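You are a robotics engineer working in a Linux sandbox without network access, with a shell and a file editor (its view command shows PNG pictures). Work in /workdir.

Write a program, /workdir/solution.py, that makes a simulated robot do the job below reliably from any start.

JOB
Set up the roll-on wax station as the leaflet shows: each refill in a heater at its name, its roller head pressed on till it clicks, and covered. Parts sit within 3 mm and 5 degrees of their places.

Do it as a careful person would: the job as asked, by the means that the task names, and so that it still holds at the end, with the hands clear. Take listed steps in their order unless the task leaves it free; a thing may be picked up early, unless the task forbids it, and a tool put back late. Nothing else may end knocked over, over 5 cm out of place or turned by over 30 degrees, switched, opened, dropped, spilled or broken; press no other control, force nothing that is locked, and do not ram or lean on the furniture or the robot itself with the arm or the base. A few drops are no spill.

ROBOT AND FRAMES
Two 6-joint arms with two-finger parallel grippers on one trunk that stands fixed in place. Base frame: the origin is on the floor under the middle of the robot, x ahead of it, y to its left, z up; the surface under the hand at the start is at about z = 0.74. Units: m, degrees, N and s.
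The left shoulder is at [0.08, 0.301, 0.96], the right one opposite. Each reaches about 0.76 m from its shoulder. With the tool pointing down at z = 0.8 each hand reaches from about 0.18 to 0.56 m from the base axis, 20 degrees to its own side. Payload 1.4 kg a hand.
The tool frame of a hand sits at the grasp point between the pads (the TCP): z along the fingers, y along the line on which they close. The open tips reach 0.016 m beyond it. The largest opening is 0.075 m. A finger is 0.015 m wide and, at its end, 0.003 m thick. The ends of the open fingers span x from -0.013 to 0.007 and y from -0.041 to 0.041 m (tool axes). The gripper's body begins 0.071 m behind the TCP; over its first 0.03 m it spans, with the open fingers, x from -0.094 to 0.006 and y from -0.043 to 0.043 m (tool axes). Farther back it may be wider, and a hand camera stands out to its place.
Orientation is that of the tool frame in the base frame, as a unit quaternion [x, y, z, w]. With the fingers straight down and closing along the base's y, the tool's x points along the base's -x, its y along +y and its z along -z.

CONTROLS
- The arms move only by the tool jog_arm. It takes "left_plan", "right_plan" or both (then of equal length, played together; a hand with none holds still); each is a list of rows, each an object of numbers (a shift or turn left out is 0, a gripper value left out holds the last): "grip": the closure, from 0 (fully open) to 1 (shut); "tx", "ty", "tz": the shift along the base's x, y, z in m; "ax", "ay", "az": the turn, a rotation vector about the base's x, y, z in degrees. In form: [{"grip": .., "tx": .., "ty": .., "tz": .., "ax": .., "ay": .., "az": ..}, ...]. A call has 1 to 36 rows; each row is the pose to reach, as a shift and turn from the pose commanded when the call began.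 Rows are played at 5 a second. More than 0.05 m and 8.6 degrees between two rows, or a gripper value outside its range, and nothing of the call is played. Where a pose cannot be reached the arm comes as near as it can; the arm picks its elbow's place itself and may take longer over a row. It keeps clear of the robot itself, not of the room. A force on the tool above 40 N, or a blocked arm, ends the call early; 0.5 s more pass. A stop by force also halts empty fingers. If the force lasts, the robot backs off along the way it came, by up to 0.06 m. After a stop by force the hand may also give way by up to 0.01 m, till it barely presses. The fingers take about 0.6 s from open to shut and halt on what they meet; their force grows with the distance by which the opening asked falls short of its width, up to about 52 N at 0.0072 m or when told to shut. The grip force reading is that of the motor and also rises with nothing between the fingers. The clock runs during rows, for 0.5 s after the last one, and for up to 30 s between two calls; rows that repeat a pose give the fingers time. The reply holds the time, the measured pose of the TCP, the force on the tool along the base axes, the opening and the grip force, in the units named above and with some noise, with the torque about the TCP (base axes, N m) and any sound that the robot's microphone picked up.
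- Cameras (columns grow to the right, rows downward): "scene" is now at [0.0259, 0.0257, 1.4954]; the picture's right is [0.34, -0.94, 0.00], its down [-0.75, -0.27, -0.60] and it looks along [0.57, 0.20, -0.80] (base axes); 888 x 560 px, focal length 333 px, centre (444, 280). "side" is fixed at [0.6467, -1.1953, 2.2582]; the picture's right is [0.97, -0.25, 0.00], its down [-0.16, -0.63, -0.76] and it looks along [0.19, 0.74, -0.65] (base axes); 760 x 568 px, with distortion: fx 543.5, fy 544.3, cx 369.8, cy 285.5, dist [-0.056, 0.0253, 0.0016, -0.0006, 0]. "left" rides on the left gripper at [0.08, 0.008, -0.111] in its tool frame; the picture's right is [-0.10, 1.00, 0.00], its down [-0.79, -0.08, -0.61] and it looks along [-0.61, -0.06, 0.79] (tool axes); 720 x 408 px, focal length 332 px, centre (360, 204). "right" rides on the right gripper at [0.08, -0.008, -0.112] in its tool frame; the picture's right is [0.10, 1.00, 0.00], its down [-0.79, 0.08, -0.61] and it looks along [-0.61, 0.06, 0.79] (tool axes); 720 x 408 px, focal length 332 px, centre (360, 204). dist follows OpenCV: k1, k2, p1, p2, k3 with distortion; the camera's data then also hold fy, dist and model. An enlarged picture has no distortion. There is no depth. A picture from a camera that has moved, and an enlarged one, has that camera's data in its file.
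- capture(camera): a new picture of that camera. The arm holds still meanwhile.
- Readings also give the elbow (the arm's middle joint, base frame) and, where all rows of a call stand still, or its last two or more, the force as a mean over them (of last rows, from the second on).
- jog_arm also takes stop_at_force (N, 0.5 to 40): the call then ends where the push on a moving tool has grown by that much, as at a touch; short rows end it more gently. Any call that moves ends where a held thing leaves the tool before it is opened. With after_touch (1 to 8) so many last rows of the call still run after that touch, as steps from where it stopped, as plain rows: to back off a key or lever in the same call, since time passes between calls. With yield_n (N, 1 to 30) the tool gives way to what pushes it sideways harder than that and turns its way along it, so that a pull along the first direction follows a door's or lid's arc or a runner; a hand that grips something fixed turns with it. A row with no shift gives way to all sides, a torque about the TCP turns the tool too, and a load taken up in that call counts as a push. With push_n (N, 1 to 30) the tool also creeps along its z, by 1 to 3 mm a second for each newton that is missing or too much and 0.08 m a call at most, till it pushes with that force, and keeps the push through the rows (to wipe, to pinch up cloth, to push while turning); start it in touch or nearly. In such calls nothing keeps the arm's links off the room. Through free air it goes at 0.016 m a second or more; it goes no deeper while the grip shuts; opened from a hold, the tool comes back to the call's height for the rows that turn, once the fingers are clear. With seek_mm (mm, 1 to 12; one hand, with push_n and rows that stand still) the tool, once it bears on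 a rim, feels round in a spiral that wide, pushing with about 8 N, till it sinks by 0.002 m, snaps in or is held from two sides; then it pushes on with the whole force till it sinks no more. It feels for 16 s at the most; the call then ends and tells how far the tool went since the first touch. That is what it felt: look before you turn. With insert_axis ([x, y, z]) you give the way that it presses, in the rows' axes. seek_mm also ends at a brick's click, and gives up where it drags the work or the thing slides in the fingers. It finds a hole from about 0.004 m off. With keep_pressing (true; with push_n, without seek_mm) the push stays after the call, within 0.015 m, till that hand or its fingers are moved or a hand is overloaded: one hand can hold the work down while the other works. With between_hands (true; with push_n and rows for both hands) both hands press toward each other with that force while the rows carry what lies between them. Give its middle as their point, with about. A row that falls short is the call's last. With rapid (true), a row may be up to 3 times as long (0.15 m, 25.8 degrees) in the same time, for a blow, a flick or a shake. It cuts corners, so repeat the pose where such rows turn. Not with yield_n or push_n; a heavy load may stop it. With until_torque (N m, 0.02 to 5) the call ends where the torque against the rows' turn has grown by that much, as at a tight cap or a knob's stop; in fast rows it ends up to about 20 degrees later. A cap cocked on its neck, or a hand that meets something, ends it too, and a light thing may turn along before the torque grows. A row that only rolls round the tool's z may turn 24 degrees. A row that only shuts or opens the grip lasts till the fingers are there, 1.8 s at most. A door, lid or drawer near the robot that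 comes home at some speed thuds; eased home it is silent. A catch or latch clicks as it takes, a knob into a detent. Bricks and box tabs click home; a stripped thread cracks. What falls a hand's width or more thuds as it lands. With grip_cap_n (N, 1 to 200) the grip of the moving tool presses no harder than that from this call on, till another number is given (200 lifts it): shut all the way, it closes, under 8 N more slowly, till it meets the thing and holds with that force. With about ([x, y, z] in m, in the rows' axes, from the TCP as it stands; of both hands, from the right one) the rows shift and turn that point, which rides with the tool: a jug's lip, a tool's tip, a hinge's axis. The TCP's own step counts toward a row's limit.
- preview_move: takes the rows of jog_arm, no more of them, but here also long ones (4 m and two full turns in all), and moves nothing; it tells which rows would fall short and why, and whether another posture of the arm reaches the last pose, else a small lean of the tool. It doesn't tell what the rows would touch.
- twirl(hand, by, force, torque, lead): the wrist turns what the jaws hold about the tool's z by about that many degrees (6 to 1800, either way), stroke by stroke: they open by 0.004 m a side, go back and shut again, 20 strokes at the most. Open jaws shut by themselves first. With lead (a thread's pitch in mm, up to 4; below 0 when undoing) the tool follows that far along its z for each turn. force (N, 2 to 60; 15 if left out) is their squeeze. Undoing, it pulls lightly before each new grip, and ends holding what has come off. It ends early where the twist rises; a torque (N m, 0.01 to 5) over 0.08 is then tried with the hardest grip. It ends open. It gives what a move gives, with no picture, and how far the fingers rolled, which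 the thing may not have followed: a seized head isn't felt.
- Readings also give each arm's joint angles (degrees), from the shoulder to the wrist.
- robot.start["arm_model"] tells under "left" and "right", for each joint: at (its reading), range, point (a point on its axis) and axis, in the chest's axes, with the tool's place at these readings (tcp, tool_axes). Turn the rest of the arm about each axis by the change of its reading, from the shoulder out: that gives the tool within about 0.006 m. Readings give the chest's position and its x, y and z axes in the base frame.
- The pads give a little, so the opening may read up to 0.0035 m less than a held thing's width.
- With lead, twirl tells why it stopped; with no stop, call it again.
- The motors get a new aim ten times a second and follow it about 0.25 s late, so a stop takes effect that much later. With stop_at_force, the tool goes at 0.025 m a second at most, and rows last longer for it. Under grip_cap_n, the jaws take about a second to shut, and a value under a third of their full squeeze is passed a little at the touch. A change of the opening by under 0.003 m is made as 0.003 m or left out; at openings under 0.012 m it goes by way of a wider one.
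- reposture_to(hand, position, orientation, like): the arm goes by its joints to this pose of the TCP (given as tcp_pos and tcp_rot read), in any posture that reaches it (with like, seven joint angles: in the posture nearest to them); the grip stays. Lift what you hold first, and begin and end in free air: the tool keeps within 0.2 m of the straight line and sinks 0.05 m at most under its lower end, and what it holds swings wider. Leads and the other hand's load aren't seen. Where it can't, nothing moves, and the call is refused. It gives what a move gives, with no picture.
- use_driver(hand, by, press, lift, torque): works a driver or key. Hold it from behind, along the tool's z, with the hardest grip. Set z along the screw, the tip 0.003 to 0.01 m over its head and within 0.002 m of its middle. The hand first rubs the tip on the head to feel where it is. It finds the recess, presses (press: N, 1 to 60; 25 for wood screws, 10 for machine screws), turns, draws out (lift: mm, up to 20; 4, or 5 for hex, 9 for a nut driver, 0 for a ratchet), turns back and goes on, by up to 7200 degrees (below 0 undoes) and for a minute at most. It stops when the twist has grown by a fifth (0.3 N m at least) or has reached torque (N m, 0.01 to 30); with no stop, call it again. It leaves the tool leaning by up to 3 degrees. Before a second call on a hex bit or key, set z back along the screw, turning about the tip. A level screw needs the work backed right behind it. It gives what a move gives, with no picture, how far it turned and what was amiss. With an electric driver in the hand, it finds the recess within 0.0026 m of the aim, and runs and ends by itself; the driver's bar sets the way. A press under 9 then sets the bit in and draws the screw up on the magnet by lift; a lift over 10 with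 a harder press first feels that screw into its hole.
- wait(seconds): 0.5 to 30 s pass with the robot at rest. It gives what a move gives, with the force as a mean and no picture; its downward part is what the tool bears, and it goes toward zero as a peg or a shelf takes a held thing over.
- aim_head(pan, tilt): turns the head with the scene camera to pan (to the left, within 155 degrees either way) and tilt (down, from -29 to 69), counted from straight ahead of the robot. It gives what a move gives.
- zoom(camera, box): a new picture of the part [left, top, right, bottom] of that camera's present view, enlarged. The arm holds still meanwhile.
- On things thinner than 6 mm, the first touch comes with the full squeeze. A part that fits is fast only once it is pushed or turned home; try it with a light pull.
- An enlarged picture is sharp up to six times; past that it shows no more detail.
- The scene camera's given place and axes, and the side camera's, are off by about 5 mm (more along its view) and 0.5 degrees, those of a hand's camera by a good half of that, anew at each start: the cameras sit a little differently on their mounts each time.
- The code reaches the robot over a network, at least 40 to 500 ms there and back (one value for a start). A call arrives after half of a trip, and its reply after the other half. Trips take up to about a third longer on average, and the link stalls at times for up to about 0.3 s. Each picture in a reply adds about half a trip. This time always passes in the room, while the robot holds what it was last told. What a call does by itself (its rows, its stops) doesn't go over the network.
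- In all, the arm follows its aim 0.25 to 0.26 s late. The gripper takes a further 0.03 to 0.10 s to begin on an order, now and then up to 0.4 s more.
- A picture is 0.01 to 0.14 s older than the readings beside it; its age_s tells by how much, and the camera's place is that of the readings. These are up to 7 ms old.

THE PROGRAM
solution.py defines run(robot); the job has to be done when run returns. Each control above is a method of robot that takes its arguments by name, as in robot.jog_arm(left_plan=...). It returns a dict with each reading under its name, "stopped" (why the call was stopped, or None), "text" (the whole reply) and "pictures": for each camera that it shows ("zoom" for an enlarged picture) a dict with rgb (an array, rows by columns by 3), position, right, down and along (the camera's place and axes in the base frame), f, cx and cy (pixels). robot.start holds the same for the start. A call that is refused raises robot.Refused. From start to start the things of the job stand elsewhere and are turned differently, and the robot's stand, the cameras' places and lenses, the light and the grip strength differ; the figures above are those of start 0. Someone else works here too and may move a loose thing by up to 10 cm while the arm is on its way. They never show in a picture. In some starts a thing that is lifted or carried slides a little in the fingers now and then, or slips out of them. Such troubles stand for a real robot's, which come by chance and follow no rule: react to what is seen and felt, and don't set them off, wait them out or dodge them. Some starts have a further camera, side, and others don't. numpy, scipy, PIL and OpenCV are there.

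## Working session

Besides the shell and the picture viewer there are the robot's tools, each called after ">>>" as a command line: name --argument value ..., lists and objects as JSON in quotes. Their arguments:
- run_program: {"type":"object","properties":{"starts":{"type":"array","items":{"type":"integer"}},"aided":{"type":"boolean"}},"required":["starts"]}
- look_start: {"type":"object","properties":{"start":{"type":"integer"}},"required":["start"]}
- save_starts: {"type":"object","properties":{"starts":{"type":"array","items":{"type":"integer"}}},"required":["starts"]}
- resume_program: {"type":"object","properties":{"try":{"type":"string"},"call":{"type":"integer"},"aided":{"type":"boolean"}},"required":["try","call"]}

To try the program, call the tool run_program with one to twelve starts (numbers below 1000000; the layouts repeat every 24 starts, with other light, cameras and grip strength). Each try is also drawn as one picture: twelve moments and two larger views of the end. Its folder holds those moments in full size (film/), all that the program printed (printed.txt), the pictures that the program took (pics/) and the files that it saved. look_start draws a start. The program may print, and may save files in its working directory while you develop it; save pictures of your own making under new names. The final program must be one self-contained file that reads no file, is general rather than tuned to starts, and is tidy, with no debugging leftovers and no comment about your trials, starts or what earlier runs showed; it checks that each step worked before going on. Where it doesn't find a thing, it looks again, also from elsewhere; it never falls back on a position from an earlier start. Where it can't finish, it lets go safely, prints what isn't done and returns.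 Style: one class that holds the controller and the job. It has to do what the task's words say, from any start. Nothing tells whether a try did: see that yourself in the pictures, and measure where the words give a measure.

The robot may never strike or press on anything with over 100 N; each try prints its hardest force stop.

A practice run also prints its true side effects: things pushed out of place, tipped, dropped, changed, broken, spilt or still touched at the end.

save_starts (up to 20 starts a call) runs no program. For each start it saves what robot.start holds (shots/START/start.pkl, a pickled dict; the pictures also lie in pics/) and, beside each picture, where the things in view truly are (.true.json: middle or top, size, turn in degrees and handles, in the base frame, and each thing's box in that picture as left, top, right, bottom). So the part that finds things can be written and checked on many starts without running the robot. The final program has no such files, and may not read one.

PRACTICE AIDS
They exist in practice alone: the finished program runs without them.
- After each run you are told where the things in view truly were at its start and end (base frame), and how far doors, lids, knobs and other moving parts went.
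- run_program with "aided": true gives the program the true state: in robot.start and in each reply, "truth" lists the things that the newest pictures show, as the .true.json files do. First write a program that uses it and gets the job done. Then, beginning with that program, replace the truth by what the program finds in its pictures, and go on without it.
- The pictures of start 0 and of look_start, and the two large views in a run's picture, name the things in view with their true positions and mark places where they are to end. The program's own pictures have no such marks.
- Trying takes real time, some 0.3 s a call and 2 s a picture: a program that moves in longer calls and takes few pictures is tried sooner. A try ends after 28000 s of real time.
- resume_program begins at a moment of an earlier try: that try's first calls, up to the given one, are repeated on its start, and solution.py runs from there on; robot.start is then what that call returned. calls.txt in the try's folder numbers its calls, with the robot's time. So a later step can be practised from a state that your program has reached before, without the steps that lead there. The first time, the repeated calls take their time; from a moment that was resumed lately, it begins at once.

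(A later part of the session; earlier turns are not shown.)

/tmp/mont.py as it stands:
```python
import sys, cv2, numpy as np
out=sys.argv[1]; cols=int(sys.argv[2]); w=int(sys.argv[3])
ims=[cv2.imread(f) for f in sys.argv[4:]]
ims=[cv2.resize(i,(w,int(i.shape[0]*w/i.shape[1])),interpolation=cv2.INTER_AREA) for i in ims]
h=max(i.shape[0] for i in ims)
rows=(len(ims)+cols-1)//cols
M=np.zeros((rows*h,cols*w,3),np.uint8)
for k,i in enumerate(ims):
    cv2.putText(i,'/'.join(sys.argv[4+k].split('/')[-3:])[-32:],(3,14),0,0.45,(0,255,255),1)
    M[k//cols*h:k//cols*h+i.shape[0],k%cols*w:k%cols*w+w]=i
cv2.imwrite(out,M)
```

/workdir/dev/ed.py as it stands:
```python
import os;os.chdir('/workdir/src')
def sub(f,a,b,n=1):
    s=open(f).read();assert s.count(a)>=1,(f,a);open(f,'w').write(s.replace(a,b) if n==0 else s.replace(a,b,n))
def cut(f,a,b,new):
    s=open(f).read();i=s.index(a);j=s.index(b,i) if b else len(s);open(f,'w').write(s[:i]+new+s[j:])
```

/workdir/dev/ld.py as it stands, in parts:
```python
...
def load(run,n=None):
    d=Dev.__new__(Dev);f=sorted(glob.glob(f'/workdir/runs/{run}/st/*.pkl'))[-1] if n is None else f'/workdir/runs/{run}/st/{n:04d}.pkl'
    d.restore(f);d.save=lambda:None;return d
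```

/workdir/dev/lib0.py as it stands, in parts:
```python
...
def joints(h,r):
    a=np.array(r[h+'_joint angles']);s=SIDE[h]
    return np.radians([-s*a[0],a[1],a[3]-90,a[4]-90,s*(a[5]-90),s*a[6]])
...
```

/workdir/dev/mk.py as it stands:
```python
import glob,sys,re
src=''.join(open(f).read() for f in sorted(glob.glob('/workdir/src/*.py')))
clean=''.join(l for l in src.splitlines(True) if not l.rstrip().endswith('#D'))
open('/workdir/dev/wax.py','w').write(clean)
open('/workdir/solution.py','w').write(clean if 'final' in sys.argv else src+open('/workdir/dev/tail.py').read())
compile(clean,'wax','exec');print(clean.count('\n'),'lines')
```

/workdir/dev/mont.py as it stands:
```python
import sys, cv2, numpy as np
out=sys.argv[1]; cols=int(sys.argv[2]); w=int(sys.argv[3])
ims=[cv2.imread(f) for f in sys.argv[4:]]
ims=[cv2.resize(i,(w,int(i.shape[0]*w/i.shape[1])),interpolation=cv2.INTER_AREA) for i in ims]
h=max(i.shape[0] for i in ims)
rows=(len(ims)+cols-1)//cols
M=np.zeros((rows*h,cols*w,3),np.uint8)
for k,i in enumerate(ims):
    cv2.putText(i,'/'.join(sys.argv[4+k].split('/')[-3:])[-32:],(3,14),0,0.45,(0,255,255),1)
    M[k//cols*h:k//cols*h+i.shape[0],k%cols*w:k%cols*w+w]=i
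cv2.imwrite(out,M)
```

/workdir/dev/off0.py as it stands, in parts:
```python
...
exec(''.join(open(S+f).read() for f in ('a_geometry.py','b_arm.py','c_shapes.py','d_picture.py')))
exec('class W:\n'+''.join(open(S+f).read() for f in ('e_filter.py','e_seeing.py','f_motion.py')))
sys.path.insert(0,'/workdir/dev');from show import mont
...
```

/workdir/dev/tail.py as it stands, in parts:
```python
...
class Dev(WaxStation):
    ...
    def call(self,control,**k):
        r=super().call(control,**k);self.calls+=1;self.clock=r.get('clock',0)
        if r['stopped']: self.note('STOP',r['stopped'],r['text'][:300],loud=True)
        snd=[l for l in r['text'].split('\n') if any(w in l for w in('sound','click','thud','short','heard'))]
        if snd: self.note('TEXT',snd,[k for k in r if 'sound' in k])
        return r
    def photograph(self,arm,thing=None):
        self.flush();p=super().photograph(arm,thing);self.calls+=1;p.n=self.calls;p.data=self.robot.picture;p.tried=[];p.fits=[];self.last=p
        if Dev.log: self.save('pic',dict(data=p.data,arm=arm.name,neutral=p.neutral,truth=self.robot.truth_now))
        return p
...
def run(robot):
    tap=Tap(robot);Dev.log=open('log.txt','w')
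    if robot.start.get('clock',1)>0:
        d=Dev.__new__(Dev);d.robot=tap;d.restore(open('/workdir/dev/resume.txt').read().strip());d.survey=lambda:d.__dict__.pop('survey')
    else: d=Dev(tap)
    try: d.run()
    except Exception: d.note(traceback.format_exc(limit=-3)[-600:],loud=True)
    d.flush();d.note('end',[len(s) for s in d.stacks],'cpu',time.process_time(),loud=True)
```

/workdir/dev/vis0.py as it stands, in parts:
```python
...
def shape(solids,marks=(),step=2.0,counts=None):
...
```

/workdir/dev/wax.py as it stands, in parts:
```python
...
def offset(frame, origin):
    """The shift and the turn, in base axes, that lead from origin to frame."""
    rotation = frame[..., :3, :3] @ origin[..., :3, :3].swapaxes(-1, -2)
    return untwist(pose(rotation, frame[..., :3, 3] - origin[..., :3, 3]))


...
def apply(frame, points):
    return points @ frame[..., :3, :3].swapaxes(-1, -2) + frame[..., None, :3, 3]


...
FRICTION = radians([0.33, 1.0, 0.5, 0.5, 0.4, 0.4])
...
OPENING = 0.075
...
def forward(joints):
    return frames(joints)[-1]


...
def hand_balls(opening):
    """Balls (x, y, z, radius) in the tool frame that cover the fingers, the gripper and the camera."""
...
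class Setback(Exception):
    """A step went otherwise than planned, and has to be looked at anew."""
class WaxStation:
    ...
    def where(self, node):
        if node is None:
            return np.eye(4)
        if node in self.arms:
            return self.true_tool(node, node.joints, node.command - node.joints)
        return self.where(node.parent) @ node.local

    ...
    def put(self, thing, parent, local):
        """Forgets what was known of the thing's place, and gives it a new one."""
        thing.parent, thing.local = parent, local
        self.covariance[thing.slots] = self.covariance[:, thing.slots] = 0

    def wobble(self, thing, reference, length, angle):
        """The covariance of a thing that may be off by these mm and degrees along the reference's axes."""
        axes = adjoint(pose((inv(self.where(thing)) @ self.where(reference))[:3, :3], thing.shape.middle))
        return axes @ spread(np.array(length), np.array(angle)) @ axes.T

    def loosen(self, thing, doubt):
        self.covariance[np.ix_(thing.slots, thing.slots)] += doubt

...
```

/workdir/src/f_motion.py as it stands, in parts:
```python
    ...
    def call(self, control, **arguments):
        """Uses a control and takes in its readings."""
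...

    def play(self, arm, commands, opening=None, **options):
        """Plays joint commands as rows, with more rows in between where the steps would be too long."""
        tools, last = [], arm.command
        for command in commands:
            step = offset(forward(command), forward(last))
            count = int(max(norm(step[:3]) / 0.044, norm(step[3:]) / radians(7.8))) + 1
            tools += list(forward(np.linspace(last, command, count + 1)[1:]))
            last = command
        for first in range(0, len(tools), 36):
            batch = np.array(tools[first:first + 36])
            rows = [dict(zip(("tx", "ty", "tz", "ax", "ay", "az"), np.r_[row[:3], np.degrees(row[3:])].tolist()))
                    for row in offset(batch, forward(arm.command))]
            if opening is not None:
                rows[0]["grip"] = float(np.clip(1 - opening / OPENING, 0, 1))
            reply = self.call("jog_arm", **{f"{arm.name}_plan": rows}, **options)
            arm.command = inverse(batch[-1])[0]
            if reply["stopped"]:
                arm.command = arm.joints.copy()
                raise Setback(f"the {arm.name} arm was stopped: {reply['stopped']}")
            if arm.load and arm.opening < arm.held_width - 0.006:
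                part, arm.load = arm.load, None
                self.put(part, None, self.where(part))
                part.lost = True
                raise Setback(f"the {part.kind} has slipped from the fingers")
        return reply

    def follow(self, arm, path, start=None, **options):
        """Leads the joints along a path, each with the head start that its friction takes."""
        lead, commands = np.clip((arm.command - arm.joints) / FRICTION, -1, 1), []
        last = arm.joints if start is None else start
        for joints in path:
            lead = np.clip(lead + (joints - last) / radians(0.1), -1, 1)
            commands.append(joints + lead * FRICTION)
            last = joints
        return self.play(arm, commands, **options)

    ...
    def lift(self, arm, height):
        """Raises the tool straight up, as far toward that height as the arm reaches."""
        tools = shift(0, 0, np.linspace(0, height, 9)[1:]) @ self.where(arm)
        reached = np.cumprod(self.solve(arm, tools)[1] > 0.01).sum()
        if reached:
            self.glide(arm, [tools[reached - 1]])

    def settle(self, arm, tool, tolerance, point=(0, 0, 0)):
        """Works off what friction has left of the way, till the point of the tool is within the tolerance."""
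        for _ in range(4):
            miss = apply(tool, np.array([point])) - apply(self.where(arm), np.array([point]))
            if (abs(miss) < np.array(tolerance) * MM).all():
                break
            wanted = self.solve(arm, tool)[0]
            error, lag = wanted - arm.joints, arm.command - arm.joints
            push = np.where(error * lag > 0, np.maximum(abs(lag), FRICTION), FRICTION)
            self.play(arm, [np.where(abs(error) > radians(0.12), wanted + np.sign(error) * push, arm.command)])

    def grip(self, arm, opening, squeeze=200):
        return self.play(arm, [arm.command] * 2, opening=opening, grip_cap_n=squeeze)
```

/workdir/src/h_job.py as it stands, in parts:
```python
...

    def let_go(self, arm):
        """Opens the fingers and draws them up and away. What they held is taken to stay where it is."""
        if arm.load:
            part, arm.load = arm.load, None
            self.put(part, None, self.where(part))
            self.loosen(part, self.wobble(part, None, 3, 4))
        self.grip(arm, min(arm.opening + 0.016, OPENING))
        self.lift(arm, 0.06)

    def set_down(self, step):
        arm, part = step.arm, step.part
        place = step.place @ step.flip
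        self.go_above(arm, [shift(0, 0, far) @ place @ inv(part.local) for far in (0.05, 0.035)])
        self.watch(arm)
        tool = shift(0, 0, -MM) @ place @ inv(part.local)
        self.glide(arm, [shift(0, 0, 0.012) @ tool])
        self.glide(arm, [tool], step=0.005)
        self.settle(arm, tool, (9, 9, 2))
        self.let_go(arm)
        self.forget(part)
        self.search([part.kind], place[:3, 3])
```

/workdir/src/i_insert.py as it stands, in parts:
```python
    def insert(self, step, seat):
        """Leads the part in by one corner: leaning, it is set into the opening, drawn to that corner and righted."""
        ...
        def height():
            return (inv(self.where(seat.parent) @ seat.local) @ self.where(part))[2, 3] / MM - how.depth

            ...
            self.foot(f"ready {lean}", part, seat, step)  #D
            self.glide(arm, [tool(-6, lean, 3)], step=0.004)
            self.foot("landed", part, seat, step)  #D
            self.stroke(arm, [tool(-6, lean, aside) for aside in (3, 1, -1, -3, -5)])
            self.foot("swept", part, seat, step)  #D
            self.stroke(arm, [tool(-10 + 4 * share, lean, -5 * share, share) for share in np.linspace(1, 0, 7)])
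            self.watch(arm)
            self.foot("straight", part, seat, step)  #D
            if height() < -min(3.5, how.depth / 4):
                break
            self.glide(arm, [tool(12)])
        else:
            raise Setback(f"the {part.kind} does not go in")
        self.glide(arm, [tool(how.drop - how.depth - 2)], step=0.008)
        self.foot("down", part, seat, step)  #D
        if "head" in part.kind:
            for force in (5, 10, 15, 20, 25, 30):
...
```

>>> run_program --starts '[0,2,4]' --aided true

```text
start 0: the program ran to its end; ended at 880 s after 487 calls; force stops 0; side effects: none; picture: runs/013_start0/film.png
truly, at the start (base frame, m): wax heater dock middle [0.486, 0.042, 0.759], turned -8.0 degrees; heater sleeve middle [0.493, 0.363, 0.798], turned -71.0 degrees; honey wax refill middle [0.501, -0.137, 0.807], turned -88.0 degrees; roller cover middle [0.362, 0.498, 0.76], turned -136.0 degrees; heater sleeve middle [0.39, 0.268, 0.798], turned -162.0 degrees; rose wax refill middle [0.547, -0.212, 0.807], turned -93.0 degrees; roller cover middle [0.36, 0.444, 0.76], turned 39.0 degrees; heater sleeve middle [0.581, 0.348, 0.798], turned 172.0 degrees; aloe wax refill middle [0.491, -0.288, 0.807], turned -84.0 degrees; roller cover middle [0.413, 0.35, 0.76], turned -91.0 degrees; wide roller head middle [0.343, -0.241, 0.751], turned 76.0 degrees; medium roller head middle [0.395, -0.14, 0.759], turned 75.0 degrees; narrow roller head middle [0.451, -0.196, 0.759], turned 83.0 degrees; right wax station board middle [0.492, -0.209, 0.748], turned -93.0 degrees; left wax station board middle [0.475, 0.403, 0.744], turned -80.0 degrees
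truly, at the end (base frame, m): wax heater dock middle [0.485, 0.044, 0.759], turned -9.0 degrees; heater sleeve middle [0.4, 0.165, 0.757], turned 1.0 degrees; honey wax refill middle [0.502, -0.137, 0.807], turned -87.0 degrees; roller cover middle [0.362, 0.498, 0.76], turned -136.0 degrees; heater sleeve middle [0.57, 0.036, 0.804], turned 170.0 degrees; rose wax refill middle [0.37, 0.651, 0.752], turned 142.0 degrees; roller cover middle [0.36, 0.444, 0.76], turned 39.0 degrees; heater sleeve middle [0.402, 0.063, 0.804], turned 171.0 degrees; aloe wax refill middle [0.571, 0.036, 0.825], turned -10.0 degrees; roller cover middle [0.413, 0.35, 0.76], turned -91.0 degrees; wide roller head middle [0.348, -0.247, 0.751], turned 46.0 degrees; medium roller head middle [0.458, -0.152, 0.759], turned -32.0 degrees; narrow roller head middle [0.453, -0.199, 0.759], turned 83.0 degrees; right wax station board middle [0.492, -0.209, 0.748], turned -93.0 degrees
[156 271s] STOP stopped in row 4 (left hand): the held thing left the tool; the commanded pose is now the measured one clock: 271.3
left_tcp_pos: [0.3965, 0.0812, 0.8707]
left_tcp_rot: [0.002, 0.992, -0.024, 0.122]
left_ft_force: [-0.1, 0.0, -0.3]
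left_torque: [0.05, -0.06, -0.03]
left_gripper_width: 0.0035
left_grip_force: 0.1
left_joint angles: [31.8, 27.6, 0.0, 94.5, 44.5, 95.0, 31.0]
left_elbow: [0.181, 0.2249, 
[156 271s] SETBACK the left arm was stopped: stopped in row 4 (left hand): the held thing left the tool; the commanded pose is now the measured one
[279 486s] SETBACK the rose refill is not where it was
[473 864s] SETBACK no rose refill is to be found
[486 879s] Traceback (most recent call last):
  File "solution.py", line 1473, in g
    r=f(**a);s.truth_now=r.get('truth') or s.truth_now
           ~~~~~~~~~~~~^^
Refused: row 1 steps farther than a row can; nothing moved

[486 879s] end [1, 1, 2] cpu 122.9

start 2: the program ran to its end; ended at 166 s after 95 calls; force stops 0; side effects: none; picture: runs/013_start2/film.png
truly, at the start (base frame, m): wax heater dock middle [0.456, 0.041, 0.759], turned 42.0 degrees; heater sleeve middle [0.389, 0.237, 0.798], turned -24.0 degrees; honey wax refill middle [0.566, -0.245, 0.807], turned 81.0 degrees; roller cover middle [0.513, 0.43, 0.76], turned -30.0 degrees; heater sleeve middle [0.288, 0.374, 0.757], turned 116.0 degrees; rose wax refill middle [0.525, -0.319, 0.807], turned -99.0 degrees; roller cover middle [0.393, 0.322, 0.76], turned 127.0 degrees; heater sleeve middle [0.522, 0.237, 0.798], turned -29.0 degrees; aloe wax refill middle [0.468, -0.363, 0.807], turned 165.0 degrees; roller cover middle [0.451, 0.237, 0.76], turned -84.0 degrees; wide roller head middle [0.362, -0.366, 0.759], turned 53.0 degrees; medium roller head middle [0.448, -0.245, 0.759], turned -179.0 degrees; narrow roller head middle [0.347, -0.292, 0.757], turned 172.0 degrees; left wax station board middle [0.491, 0.327, 0.744], turned -84.0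 degrees; right wax station board middle [0.471, -0.311, 0.748], turned -99.0 degrees
truly, at the end (base frame, m): wax heater dock middle [0.456, 0.041, 0.759], turned 42.0 degrees; heater sleeve middle [0.516, 0.103, 0.804], turned 43.0 degrees; honey wax refill middle [0.566, -0.245, 0.807], turned 81.0 degrees; roller cover middle [0.513, 0.43, 0.76], turned -30.0 degrees; heater sleeve middle [0.293, 0.376, 0.757], turned 114.0 degrees; rose wax refill middle [0.525, -0.319, 0.807], turned -99.0 degrees; roller cover middle [0.393, 0.322, 0.76], turned 127.0 degrees; heater sleeve middle [0.452, 0.046, 0.804], turned 42.0 degrees; aloe wax refill middle [0.468, -0.363, 0.807], turned 165.0 degrees; roller cover middle [0.451, 0.237, 0.76], turned -84.0 degrees; wide roller head middle [0.362, -0.366, 0.759], turned 53.0 degrees; medium roller head middle [0.448, -0.245, 0.759], turned -179.0 degrees; narrow roller head middle [0.347, -0.292, 0.757], turned 172.0 degrees; left wax station board middle [0.491, 0.327, 0.744], turned -84.0 degrees; right wax station board middle [0.471, -0.311, 0.748], turned -99.0 degrees; purple spa shorts middle [0.731, 0.471, 0.773], its own corners (two of the hem, then the upper outer ends) [[0.685, 0.481, 0.741], [0.694, 0.352, 0.741], [0.798, 0.353, 0.746], [0.824, 0.501, 0.742]], the middle of its top edge [0.751, 0.395, 0.741], 18% lying open
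[94 164s] STOP stopped in row 5 (left hand): the held thing left the tool; the commanded pose is now the measured one clock: 164.4
left_tcp_pos: [0.3248, 0.3835, 0.8035]
left_tcp_rot: [-0.232, 0.889, 0.075, 0.389]
left_ft_force: [-0.3, 1.7, 0.3]
left_torque: [-0.01, -0.05, -0.03]
left_gripper_width: 0.023
left_grip_force: 0.1
left_joint angles: [-14.5, -0.8, 0.0, 166.7, -32.0, 97.9, 11.3]
left_elbow: [0.0761, 0.304
[94 164s] SETBACK the left arm was stopped: stopped in row 5 (left hand): the held thing left the tool; the commanded pose is now the measured one
[95 166s] ft the tool; the commanded pose is now the measured one

During handling of the above exception, another exception occurred:

Traceback (most recent call last):
  File "solution.py", line 1049, in glide
    return self.follow(arm, joints, **options)
           ~~~~~~~~~~~^^^^^^^^^^^^^^^^^^^^^^^^
  File "solution.py", line 948, in follow
    return self.play(arm, commands, **options)
           ~~~~~~~~~^^^^^^^^^^^^^^^^^^^^^^^^^^
  File "solution.py", line 937, in play
    raise Setback(f"the {part.kind} has slipped from the fingers")
<run_path>.Setback: the sleeve has slipped from the fingers

[95 166s] end [0, 1, 1] cpu 29.3

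start 4: the program ran to its end; ended at 652 s after 379 calls; force stops 1, the hardest at 59 N; side effects: wax head0 is still touched; picture: runs/013_start4/film.png
truly, at the start (base frame, m): wax heater dock middle [0.499, -0.119, 0.759], turned -178.0 degrees; heater sleeve middle [0.625, 0.108, 0.757], turned -82.0 degrees; honey wax refill middle [0.537, -0.275, 0.807], turned -90.0 degrees; roller cover middle [0.377, 0.262, 0.76], turned -77.0 degrees; heater sleeve middle [0.546, 0.2, 0.798], turned -153.0 degrees; rose wax refill middle [0.537, -0.36, 0.807], turned -90.0 degrees; roller cover middle [0.449, 0.169, 0.76], turned 71.0 degrees; heater sleeve middle [0.47, 0.283, 0.798], turned 1.0 degrees; aloe wax refill middle [0.484, -0.411, 0.807], turned 157.0 degrees; roller cover middle [0.358, 0.131, 0.76], turned -44.0 degrees; wide roller head middle [0.377, -0.472, 0.759], turned 21.0 degrees; medium roller head middle [0.457, -0.287, 0.759], turned -11.0 degrees; narrow roller head middle [0.33, -0.283, 0.751], turned -121.0 degrees; left wax station board middle [0.447, 0.195, 0.744], turned -94.0 degrees; right wax station board middle [0.482, -0.36, 0.748], turned -90.0 degrees
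truly, at the end (base frame, m): wax heater dock middle [0.499, -0.116, 0.759], turned -176.0 degrees; heater sleeve middle [0.414, -0.129, 0.804], turned -176.0 degrees; honey wax refill middle [0.585, -0.117, 0.825], turned 4.0 degrees; roller cover middle [0.377, 0.262, 0.76], turned -77.0 degrees; heater sleeve middle [0.499, -0.123, 0.804], turned -177.0 degrees; rose wax refill middle [0.499, -0.122, 0.825], turned 3.0 degrees; roller cover middle [0.449, 0.172, 0.76], turned 74.0 degrees; heater sleeve middle [0.585, -0.117, 0.804], turned 3.0 degrees; aloe wax refill middle [0.413, -0.129, 0.825], turned -176.0 degrees; roller cover middle [0.358, 0.131, 0.76], turned -44.0 degrees; wide roller head middle [0.583, -0.114, 0.942], turned 2.0 degrees; medium roller head middle [0.457, -0.287, 0.759], turned -11.0 degrees; narrow roller head middle [0.33, -0.283, 0.751], turned -121.0 degrees; wax station leaflet middle [0.784, -0.012, 0.873], turned -91.0 degrees; right wax station board middle [0.482, -0.36, 0.748], turned -90.0 degrees; left wax station board middle [0.447, 0.195, 0.744], turned -94.0 degrees
[119 249s] STOP stopped in row 8 (left hand): the held thing left the tool; the commanded pose is now the measured one clock: 249.0
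left_tcp_pos: [0.4957, -0.1112, 0.9034]
left_tcp_rot: [-0.18, 0.943, -0.138, 0.242]
left_ft_force: [-2.1, 2.9, -0.7]
left_torque: [-0.02, 0.04, -0.02]
left_gripper_width: 0.0048
left_grip_force: 0.1
left_joint angles: [43.3, 58.2, 0.0, 39.5, 52.4, 102.7, 61.4]
left_elbow: [0.2379, 0.133
[119 249s] SETBACK the left arm was stopped: stopped in row 8 (left hand): the held thing left the tool; the commanded pose is now the measured one
[144 285s] STOP stopped in row 2 (left hand): the force on the tool passed its limit at 59 N (the readings are from after the stop); the commanded pose is now the measured one clock: 285.4
left_tcp_pos: [0.3364, 0.0125, 0.7619]
left_tcp_rot: [0.872, 0.355, -0.303, 0.147]
left_ft_force: [1.5, 0.0, 1.3]
left_mean force: [2.64, 3.22, 17.69]
left_torque: [0.0, 0.05, 0.03]
left_gripper_width: 0.0749
left_grip_force: 0.1
left_joint angles: [35.8, 44.7, 0.0, 97.1, 43.3, 50.9, -1
[144 285s] SETBACK the left arm was stopped: stopped in row 2 (left hand): the force on the tool passed its limit at 59 N (the readings are from after the stop); the commanded pose is now the measured one
[378 650s] SETBACK the wide head does not go in
[379 652s] SETBACK no grasp brings the wide head to its place
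[379 652s] SETBACK no grasp brings the wide head to its place
[379 652s] SETBACK no grasp brings the wide head to its place
[379 652s] Traceback (most recent call last):
  File "solution.py", line 1355, in advance
    step = self.plan(parts, seat)
  File "solution.py", line 1465, in plan
    self.save();s=super().plan(parts,seat)
                  ~~~~~~~~~~~~^^^^^^^^^^^^
  File "solution.py", line 1166, in plan
    raise Setback(f"no grasp brings the {seat.kind} to its place")
<run_path>.Setback: no grasp brings the wide head to its place

[379 652s] end [2, 2, 2] cpu 95.3
```

```bash
cd /workdir && grep -v "^left_\|^right_" runs/013_start0/log.txt | awk '/^\[1[3-9][0-9] |^\[2[0-9][0-9] /' | cut -c1-170 | head -70
```

```text
[130 237s] LOST sleeve
[130 237s] plan sleeve [60. 34. 75.] up 1.0 left FINAL cost 0.4 w35 tilt pick 25 put 25
[138 247s] grasp [-3.7 -0.5 -2.1] [ 0.2 -0.3  0.2] 34.8
[142 254s]    hover [-6.9 -0.8 52.9] [ 0.6  1.6 -0.2] lag [ 0.1  0.3  0.3 -1.2  0.4  0. ] T[0.397, 0.062, 0.856] y171 t2
[148 260s]    ready [5 8] [-1.6 -1.9 37.3] [-7.9  5.2  0.2] lag [-0.3  0.5 -0.9 -0.6 -0.4  0.5] T[0.406, 0.067, 0.84] y171 t10
[149 262s]    landed [-7.5 -1.5 23.8] [-7.7  6.1  0. ] lag [-0.2  0.9  1.  -2.1 -0.1  0.2] T[0.402, 0.069, 0.826] y171 t11
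[150 263s]    swept [-4.4  0.7 23.6] [-8.8  6.6 -0.5] lag [ 0.5  1.3 -0.8 -0.7  0.9 -0.6] T[0.405, 0.071, 0.826] y170 t12
[152 265s]    straight [ 0.7  0.5 13.2] [-0.2 -0.7 -0. ] lag [-0.3 -1.1  0.2 -0.   0.4  0.4] T[0.403, 0.064, 0.815] y171 t1
[153 267s]    down [-0.1 -1.3  2. ] [-0.2 -0.2 -0. ] lag [ 0.1  1.3 -0.3 -0.5 -0.3  0.2] T[0.403, 0.063, 0.805] y171 t1
[156 271s] STOP stopped in row 4 (left hand): the held thing left the tool; the commanded pose is now the measured one clock: 271.3
[156 271s] SETBACK the left arm was stopped: stopped in row 4 (left hand): the held thing left the tool; the commanded pose is now the measured one
[166 288s] LOST sleeve
[166 288s] plan aloe refill [ 50. -30.  75.] up 1.0 right FINAL cost 3.3 w49 tilt pick 71 put 70
[175 306s] grasp [-0.1 -0.1  0.4] [-0.5  0.1  0.3] 48.7
[179 313s]    hover [ -5.   -2.3 107.1] [-0.5  1.  -0.5] lag [-0.1  0.6 -0.8 -1.4  1.7 -0.5] T[0.565, 0.035, 0.933] y-10 t2
[185 319s]    ready [-5 -9] [-0.8 -3.9 91. ] [ 7.  -3.8 -0.7] lag [-0.4 -1.1 -0.7 -2.3  0.7 -0.8] T[0.561, 0.029, 0.916] y-11 t8
[186 320s]    landed [ 0.3 -1.6 76.7] [ 7.5 -4.5 -0.6] lag [-0.2  1.  -0.  -2.1  1.6 -1.5] T[0.563, 0.029, 0.903] y-11 t9
[187 322s]    swept [-2.9 -8.9 78.2] [ 7.4 -5.5 -0.6] lag [-0.4 -1.3  0.7 -2.4  1.8 -1.5] T[0.557, 0.024, 0.903] y-11 t9
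[189 324s]    straight [-0.5 -2.4 70.1] [-0.1  0.1 -0.5] lag [ 0.2  0.9 -1.2  0.1  0.6 -0.5] T[0.568, 0.035, 0.896] y-10 t1
[190 327s]    down [-1.9 -0.7  3.1] [-1.  -0.6  0.2] lag [-0.1  1.   0.1 -1.1  1.2 -0.7] T[0.568, 0.036, 0.829] y-10 t2
[194 334s]    after [ 0.1 -0.4 -0.4] [ 0.2 -0.1  0.1] lag [ 0.   0.7 -2.2  2.   0.1  0.1] T[0.569, 0.035, 0.825] y-9 t0
[201 356s] LOST sleeve
[201 356s] plan rose refill [ 56. -22.  75.] up 1.0 right stage [ 44. -31.  75.] cost 4.0 w49 tilt pick 16 put 15
[217 378s] grasp [ 2.4 -1.7  4.8] [ 0.2  0.5 -0. ] 48.7
[256 438s] LOST sleeve
[277 479s] plan rose refill [ 58. -29.  76.] up 0.1 right stage [ 44. -25.  76.] cost 5.6 w49 tilt pick -37 put -30
[278 486s] TEXT ['heard: thud'] []
[279 486s] SETBACK the rose refill is not where it was
[288 509s] LOST sleeve
[299 531s] plan rose refill [ 40. -16.  76.] up -0.0 left stage [48. 47. 75.] cost 4.3 w49 tilt pick -21 put 70
```

```bash
cd /workdir && grep -v "^left_\|^right_" runs/013_start4/log.txt | awk '/^\[1[0-4][0-9] |^\[3[4-9][0-9] /' | cut -c1-170 | head -70; grep -v "^left_\|^right_" runs/013_start2/log.txt | tail -28 | head -12| cut -c1-170
```

```text
[102 223s] grasp [-0.8  0.7 -1.3] [-0.5  0.2 -0.1] 34.9
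[106 230s]    hover [ 5.8 -7.1 42.2] [-1.7 -0.7 -0.6] lag [-0.2 -1.8 -0.7 -1.1  0.8  0.4] T[0.494, -0.119, 0.845] y-179 t4
[111 236s]    ready [ 5 -8] [-2.   3.3 38.8] [ 8.   4.9 -0.3] lag [ 0.3 -1.7 -1.  -0.9  0.9 -0.1] T[0.498, -0.122, 0.841] y-178 t8
[112 238s]    landed [-0.4 -0.9 18.4] [ 7.   4.7 -0.1] lag [ 0.   0.7  0.2 -0.7  0.1  0.6] T[0.497, -0.119, 0.822] y-178 t7
[113 240s]    swept [-0.1 -0.6 22.7] [9.3 6.1 0.4] lag [-0.2 -1.5  0.5  1.6  0.1  0.1] T[0.495, -0.117, 0.825] y-178 t9
[115 241s]    straight [-0.9 -0.4  9.5] [-0.1  0.2  0. ] lag [-0.2  0.2  0.1  0.2  0.5 -0.3] T[0.501, -0.124, 0.812] y-178 t3
[116 243s]    down [-1.   0.4  2.2] [0.1 0.4 0. ] lag [ 0.1  1.2  0.2 -0.1 -0.6  0.4] T[0.501, -0.125, 0.806] y-178 t3
[119 249s] STOP stopped in row 8 (left hand): the held thing left the tool; the commanded pose is now the measured one clock: 249.0
[119 249s] SETBACK the left arm was stopped: stopped in row 8 (left hand): the held thing left the tool; the commanded pose is now the measured one
[121 252s] plan sleeve [57. 11. 76.] up 0.0 left stage [37.  6. 76.] cost 3.9 w59 tilt pick 35 put 35
[133 269s] grasp [4.8 0.2 2.2] [ 0.9  0.8 -0. ] 58.9
[144 285s] STOP stopped in row 2 (left hand): the force on the tool passed its limit at 59 N (the readings are from after the stop); the commanded pose is now the measure
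[144 285s] SETBACK the left arm was stopped: stopped in row 2 (left hand): the force on the tool passed its limit at 59 N (the readings are from after the stop); the comm
[146 288s] plan sleeve [37.  5. 76.] up 0.0 left FINAL cost 1.7 w59 tilt pick -39 put 50
[346 604s] grasp [-0.5 -4.7 -3. ] [ 0.3 -1.2 -0.4] 48.6
[351 616s]    hover [ 3.5  2.  37.2] [ 0.2 -1.6  0.1] lag [-0.3  0.9 -0.3 -2.  -0.6  2. ] T[0.586, -0.116, 0.93] y2 t2
[354 620s]    ready [-5 11] [-2.8  3.8 15.8] [-10.8  -4.5  -0.2] lag [ 0.1 -1.6  1.2 -3.7  0.7  2.6] T[0.578, -0.112, 0.909] y3 t11
[355 621s]    landed [-3.   3.2  6.8] [-10.5  -5.6  -0.3] lag [-0.2  1.4  0.9 -2.5  0.4  1.5] T[0.579, -0.111, 0.9] y3 t11
[356 623s]    swept [ 4.3 -3.5  6.5] [-10.4  -5.6  -0.6] lag [-0.2  1.5 -0.2 -1.7  0.8  2.3] T[0.586, -0.118, 0.9] y2 t11
[358 625s]    straight [ 1.6 -1.   5.8] [-0.5 -1.8 -1.3] lag [-0.2  0.3  2.6 -2.1  1.   1.8] T[0.585, -0.118, 0.899] y1 t2
[365 633s]    ready [ 5 11] [ 3.9  3.8 24.2] [-11.    4.8   0. ] lag [-0.2 -1.9  1.7 -4.4  0.4  3.1] T[0.588, -0.111, 0.917] y2 t11
[366 635s]    landed [5.4 4.4 6.6] [-10.6   3.7  -0.2] lag [-0.1  1.2  1.2 -2.3  0.1  2.5] T[0.589, -0.111, 0.899] y2 t11
[367 636s]    swept [1.7 0.3 5. ] [-10.8   3.2   0.2] lag [-0.7 -1.   1.1 -1.6  0.3  2.6] T[0.586, -0.114, 0.899] y3 t11
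[369 638s]    straight [2.5 0.5 6.4] [-0.5 -1.7 -0.8] lag [-0.4  0.9  1.1 -0.6  1.2  1.1] T[0.586, -0.117, 0.9] y2 t1
[373 643s]    ready [-5 11] [-3.9  4.2 19.8] [-10.6  -5.2  -0.3] lag [ 0.2 -1.2  0.9 -4.3 -0.6  3.4] T[0.578, -0.111, 0.913] y3 t11
[374 645s]    landed [-4.4  4.5  6. ] [-10.2  -5.8  -0.8] lag [-0.2  1.6  0.6 -3.2  0.8  2.8] T[0.577, -0.111, 0.899] y3 t11
[375 646s]    swept [ 5.  -3.5  7.1] [-10.5  -5.7  -0.9] lag [-0.3  1.2  0.4 -2.2  1.1  2.5] T[0.587, -0.118, 0.9] y2 t11
[377 648s]    straight [2.3 0.2 5.8] [-0.6 -1.8 -0.9] lag [-0.3  1.   1.  -0.9  1.   1.5] T[0.585, -0.117, 0.899] y2 t1
[378 650s] SETBACK the wide head does not go in
[379 652s] SETBACK no grasp brings the wide head to its place
[379 652s] SETBACK no grasp brings the wide head to its place
[379 652s] SETBACK no grasp brings the wide head to its place
[379 652s] Traceback (most recent call last):
[379 652s] end [2, 2, 2] cpu 95.3
[80 139s]    straight [-0.9  0.5  9.1] [-0.   0.8 -0.3] lag [-0.3  0.8 -1.3  1.3  0.6  0.5] T[0.452, 0.047, 0.812] y42 t1
[81 140s]    down [-0.9  0.3  2.1] [ 0.1  0.3 -0.3] lag [-0.2  1.   0.8 -1.   0.6  0.6] T[0.452, 0.047, 0.804] y42 t1
      pic 80 left: +boar 0.94/0.42/1.3; +slee 0.90/0.57/1.1; +cove 0.91/1.00/2.4; +cove 0.89/1.00/1.2
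[85 146s]    after [ 0.7  0.2 -0. ] [-0.1  0.   0.1] lag [ 0.2 -1.3  0.7  0.1 -0.5  0.6] T[0.452, 0.046, 0.804] y42 t0
      pic 85 left: +leaf 0.98/0.27/1.2; +dock 0.96/0.43/3.2; +slee 0.92/0.83/1.4; +slee 0.87/0.39/1.5
[85 146s] plan sleeve [35. 40. 76.] up 0.0 left stage [43. 42. 75.] cost 2.9 w59 tilt pick 50 put -40
      pic 87 left: +leaf 0.88/0.29/1.0; boar 0.82/0.50/5.2; +boar 0.85/0.50/2.3; +slee 0.89/0.27/2.1; +cove 0.89/0.79/3.6; +cove 0.92/1.00/1.0; +cove 0.86/1.00/0.6
      pic 89 left: slee 0.86/0.82/5.7; +slee 0.86/0.82/0.6; +cove 0.77/0.88/1.1; cove 0.79/0.88/0.9; +cove 0.84/0.78/1.3; cove 0.89/0.81/0.3; +cove 0.82/0.64/0.4; cove 0.
[93 161s] grasp [ 2.8  1.1 -2. ] [0.  0.7 0.2] 58.9
[94 164s] STOP stopped in row 5 (left hand): the held thing left the tool; the commanded pose is now the measured one clock: 164.4
[94 164s] SETBACK the left arm was stopped: stopped in row 5 (left hand): the held thing left the tool; the commanded pose is now the measured one
[95 166s] ft the tool; the commanded pose is now the measured one
```

```bash
cd /workdir && ls runs/013_start4/ov | awk -F. '$1>130 && $1<148 || $1>345' | tr '\n' ' '; cd runs/013_start4/ov; python3 /workdir/dev/mont.py /tmp/a.png 2 720 0351.jpg 0358.jpg 0135.jpg 0137.jpg 2>&1 | tail -1; sed -n 133,146p ../calls.txt | tr '\n' ';'
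```

```text
0135.jpg 0137.jpg 0348.jpg 0351.jpg 0353.jpg 0358.jpg 0361.jpg 0369.jpg 0372.jpg 0377.jpg 133 268.6 s jog_arm;134 270.3 s jog_arm;135 270.6 s capture;136 277.4 s jog_arm;137 277.7 s capture;138 279.4 s jog_arm;139 280.6 s jog_arm;140 281.5 s jog_arm;141 282.5 s jog_arm;142 283.5 s jog_arm;143 284.4 s jog_arm;144 285.4 s jog_arm;145 286.6 s jog_arm;146 288.4 s jog_arm;
```

View /tmp/a.png

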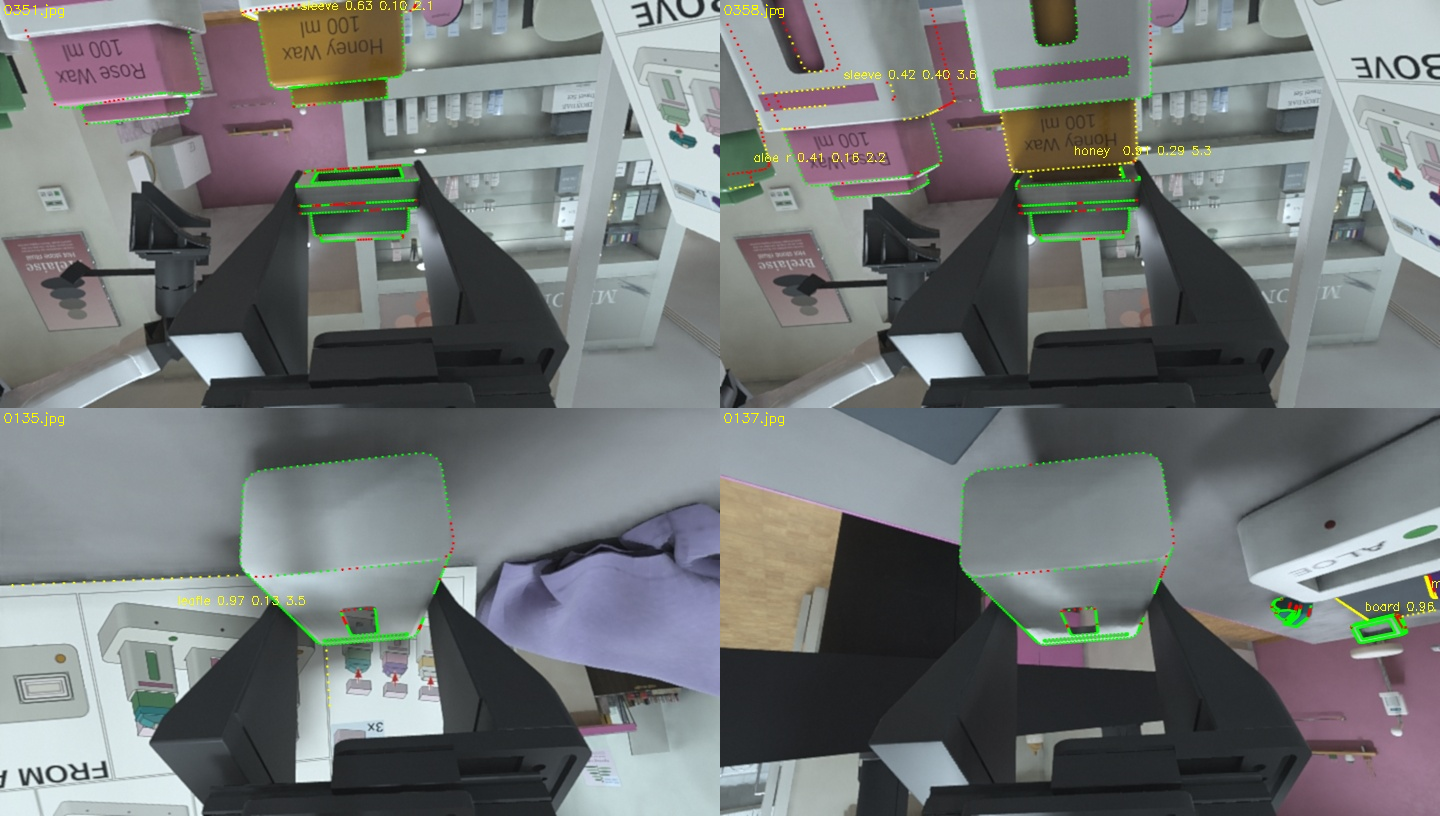

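```bash
cd /workdir/runs/013_start0; grep "pic 1[12][0-9]\|pic 2[0-2][0-9]" log.txt | cut -c1-210; cd ov;  python3 /workdir/dev/mont.py /tmp/a.png 3 520 $(ls | awk -F. '$1>118 && $1<131 || $1>201 && $1<232' | head -15) 2>&1 | tail -1
```

```text
      pic 114 left: +leaf 0.93/0.28/0.7; +boar 0.90/0.65/1.2; dock 0.66/0.47/10.3; dock 0.66/0.46/1.9; +hone 0.93/1.00/2.2; +rose 0.88/0.66/1.2; +aloe 0.90/1.00/1.6; slee 0.37/0.28/0.5; slee 0.20/0.84/1.0; slee
      pic 116 left: +boar 0.84/0.40/1.7; boar 0.83/0.40/0.4; +boar 0.93/0.28/2.8; dock 0.44/0.68/2.4; dock 0.60/0.72/1.6; +hone 0.88/1.00/2.5; +rose 0.93/0.37/1.4; +slee 0.73/0.54/2.4; slee 0.61/0.47/2.1; slee 
      pic 118 left: +boar 0.80/0.61/1.4; boar 0.81/0.62/0.7; dock 0.58/0.71/11.2; dock 0.63/0.73/1.5; +hone 0.96/0.48/1.5; +rose 0.85/0.99/1.5; rose 0.87/1.00/1.3; +slee 0.84/0.98/2.6; slee 0.82/1.00/0.4; slee 
      pic 120 left: +boar 0.82/0.53/0.4; boar 0.82/0.54/0.3; dock 0.60/0.79/10.6; dock 0.64/0.76/1.2; +hone 0.84/0.52/1.2; hone 0.86/0.50/0.4; +rose 0.93/0.76/1.0; +slee 0.84/1.00/1.9; slee 0.88/1.00/0.7; slee 
      pic 122 left: +boar 0.72/0.76/1.5; boar 0.74/0.76/1.3; dock 0.56/0.89/9.2; dock 0.59/0.86/2.1; +aloe 0.93/0.29/0.5; slee 0.44/0.31/0.4; slee 0.26/0.74/2.0; slee 0.39/0.89/3.0; +narr 0.75/1.00/1.1; narr 0.
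      pic 124 left: +leaf 0.88/0.28/1.9; +boar 0.94/0.69/3.4; dock 0.59/0.81/10.5; dock 0.62/0.84/1.1; +hone 0.94/1.00/2.9; +rose 0.88/0.57/2.2; slee 0.49/0.29/0.2; slee 0.29/0.96/1.4; slee 0.29/0.99/3.4; +cove
      pic 126 left: dock 0.76/0.88/9.0; +dock 0.77/0.89/1.1; +slee 0.93/0.76/1.9; slee 0.30/0.77/2.6; slee 0.48/0.87/3.0
      pic 128 left: boar 0.65/0.36/0.4; +dock 0.73/0.84/3.0; dock 0.73/0.84/1.1; +slee 0.88/0.83/1.8; slee 0.18/0.83/4.2; slee 0.19/0.83/2.0
      pic 201 left: +boar 0.90/0.78/2.1; +dock 0.94/0.50/1.5; +hone 0.94/0.80/1.9; +aloe 0.85/0.29/1.1; +slee 0.90/0.83/0.9; +slee 0.72/0.61/1.7; slee 0.72/0.54/0.8; slee 0.26/0.69/2.4; slee 0.44/0.63/4.8; narr
      pic 204 right: +boar 0.97/0.29/1.9; hone 0.94/0.76/4.7; +hone 0.94/0.76/0.7; +rose 0.93/1.00/3.0
      pic 206 right: +boar 0.97/0.27/0.6; +hone 0.92/0.76/1.3; +rose 0.94/1.00/2.3
      pic 212 right: +hone 0.93/0.64/1.3; +rose 0.95/0.57/1.6
      pic 219 right: +boar 0.97/0.27/1.8; +hone 0.94/0.75/1.5; +rose 0.93/0.67/1.1
      pic 221 right: +hone 0.97/1.00/2.8; +rose 0.91/0.66/0.2; +narr 0.74/1.00/2.9; narr 0.75/1.00/0.4; +medi 0.84/0.71/1.4; medi 0.85/0.72/0.5
```

View /tmp/a.png

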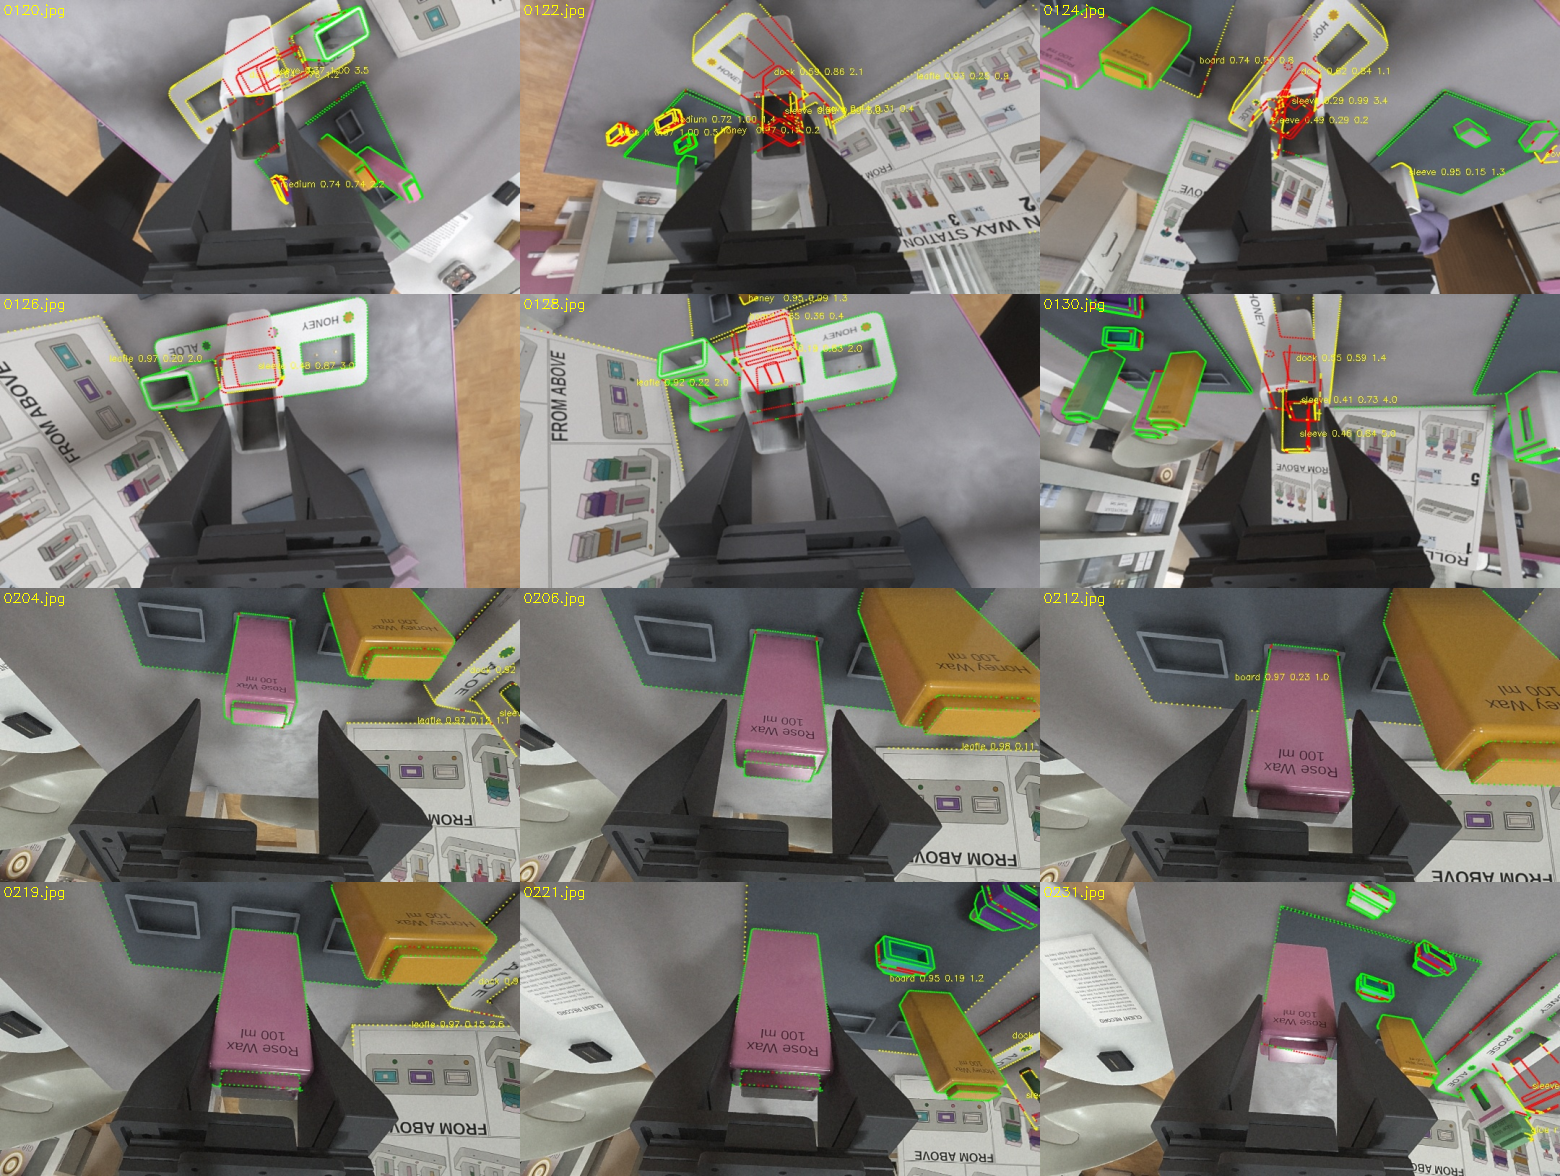

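```bash
cd /workdir && python3 - <<'E'
exec(open('/workdir/dev/ed.py').read())
F='f_motion.py'
cut(F,'    def play(','    def follow(','''    def play(self, arm, commands, opening=None, **options):
        """Plays joint commands as rows, with more rows where the steps would be too long; then sets the opening."""
        path = np.vstack([arm.command, commands])
        while True:
            steps = offset(forward(path[1:]), forward(path[:-1]))
            long = np.flatnonzero((norm(steps[:, :3], axis=1) > 0.048) | (norm(steps[:, 3:], axis=1) > radians(8.3)))
            if not len(long):
                break
            path = np.insert(path, long + 1, (path[long] + path[long + 1]) / 2, 0)
        for first in range(1, len(path), 35):
            batch = path[first:first + 35]
            rows = [dict(zip(("tx", "ty", "tz", "ax", "ay", "az"), np.r_[row[:3], np.degrees(row[3:])].tolist()))
                    for row in offset(forward(batch), forward(arm.command))]
            if opening is not None and first + 35 >= len(path):
                rows.append(dict(rows[-1], grip=float(np.clip(1 - opening / OPENING, 0, 1))))
            reply = self.call("jog_arm", **{f"{arm.name}_plan": rows}, **options)
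            self.played(arm, path[first - 1:first + 35], reply)  #D
            arm.command = arm.joints.copy() if reply["stopped"] else batch[-1]
            if arm.load and ("left the tool" in (reply["stopped"] or "") or arm.opening < arm.held_width - 0.006):
                part = self.unload(arm)
                part.lost = True
                raise Setback(f"the {part.kind} has slipped from the fingers")
            if reply["stopped"]:
                raise Setback(f"the {arm.name} arm was {reply['stopped']}")
        return reply

    def unload(self, arm):
        """Takes what the hand held to stay where it is."""
        part, arm.load = arm.load, None
        self.put(part, None, self.where(part))
        self.loosen(part, self.wobble(part, None, 3, 4))
        return part

''')
sub(F,'[arm.command] * 2, opening=opening','[arm.command], opening=opening')
sub(F,'def settle(self, arm, tool, tolerance, point=(0, 0, 0)):','def settle(self, arm, tool, tolerance, point=(0, 0, 0), tries=4):')
sub(F,'''        for _ in range(4):
            miss''','''        for _ in range(tries):
            miss''')
F='h_job.py'
cut(F,'    def let_go(','    def set_down(','''    def let_go(self, arm):
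        """Takes the push off the hand, opens the fingers and draws them up clear of what they held."""
        clear = 0.05
        if arm.load:
            part = self.unload(arm)
            fingers = apply(self.where(arm), hand_balls(0)[:20, :3])
            clear = apply(part.local, part.shape.corners)[:, 2].max() - fingers[:, 2].min() + 0.02
        eased = arm.joints + np.clip(arm.command - arm.joints, -1.5 * FRICTION, 1.5 * FRICTION)
        self.play(arm, [eased] * 2, opening=arm.opening + 0.016)
        self.lift(arm, clear)

''')
sub(F,'(9, 9, 2))','(9, 9, 3), tries=1)')
F='i_insert.py'
sub(F,'if height() < -min(3.5, how.depth / 4):','if height() < -3.5 or "head" in part.kind:')
s=open('../dev/tail.py').read()
s=s.replace("    def photograph(self","""    def played(self,arm,path,r):
        n=arm.name
        if Dev.log: pickle.dump(dict(n=self.calls,arm=n,path=path,q=arm.joints,load=arm.load and arm.load.kind,F=r[n+'_ft_force'],T=r[n+'_torque'],mean=r.get(n+'_mean force'),stopped=r['stopped'],who=[f.name for f in traceback.extract_stack(limit=6)][:-2],t=r['clock']),open('plays.pkl','ab'))
    def photograph(self""").replace("r['stopped'],r['text'][:300]","r['stopped'][:110]").replace("limit=-3)[-600:]","limit=-3)[-400:]")
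open('../dev/tail.py','w').write(s)
E
python3 dev/mk.py; rm -rf runs/013_start[02]/pic*
```

```text
1392 lines
```

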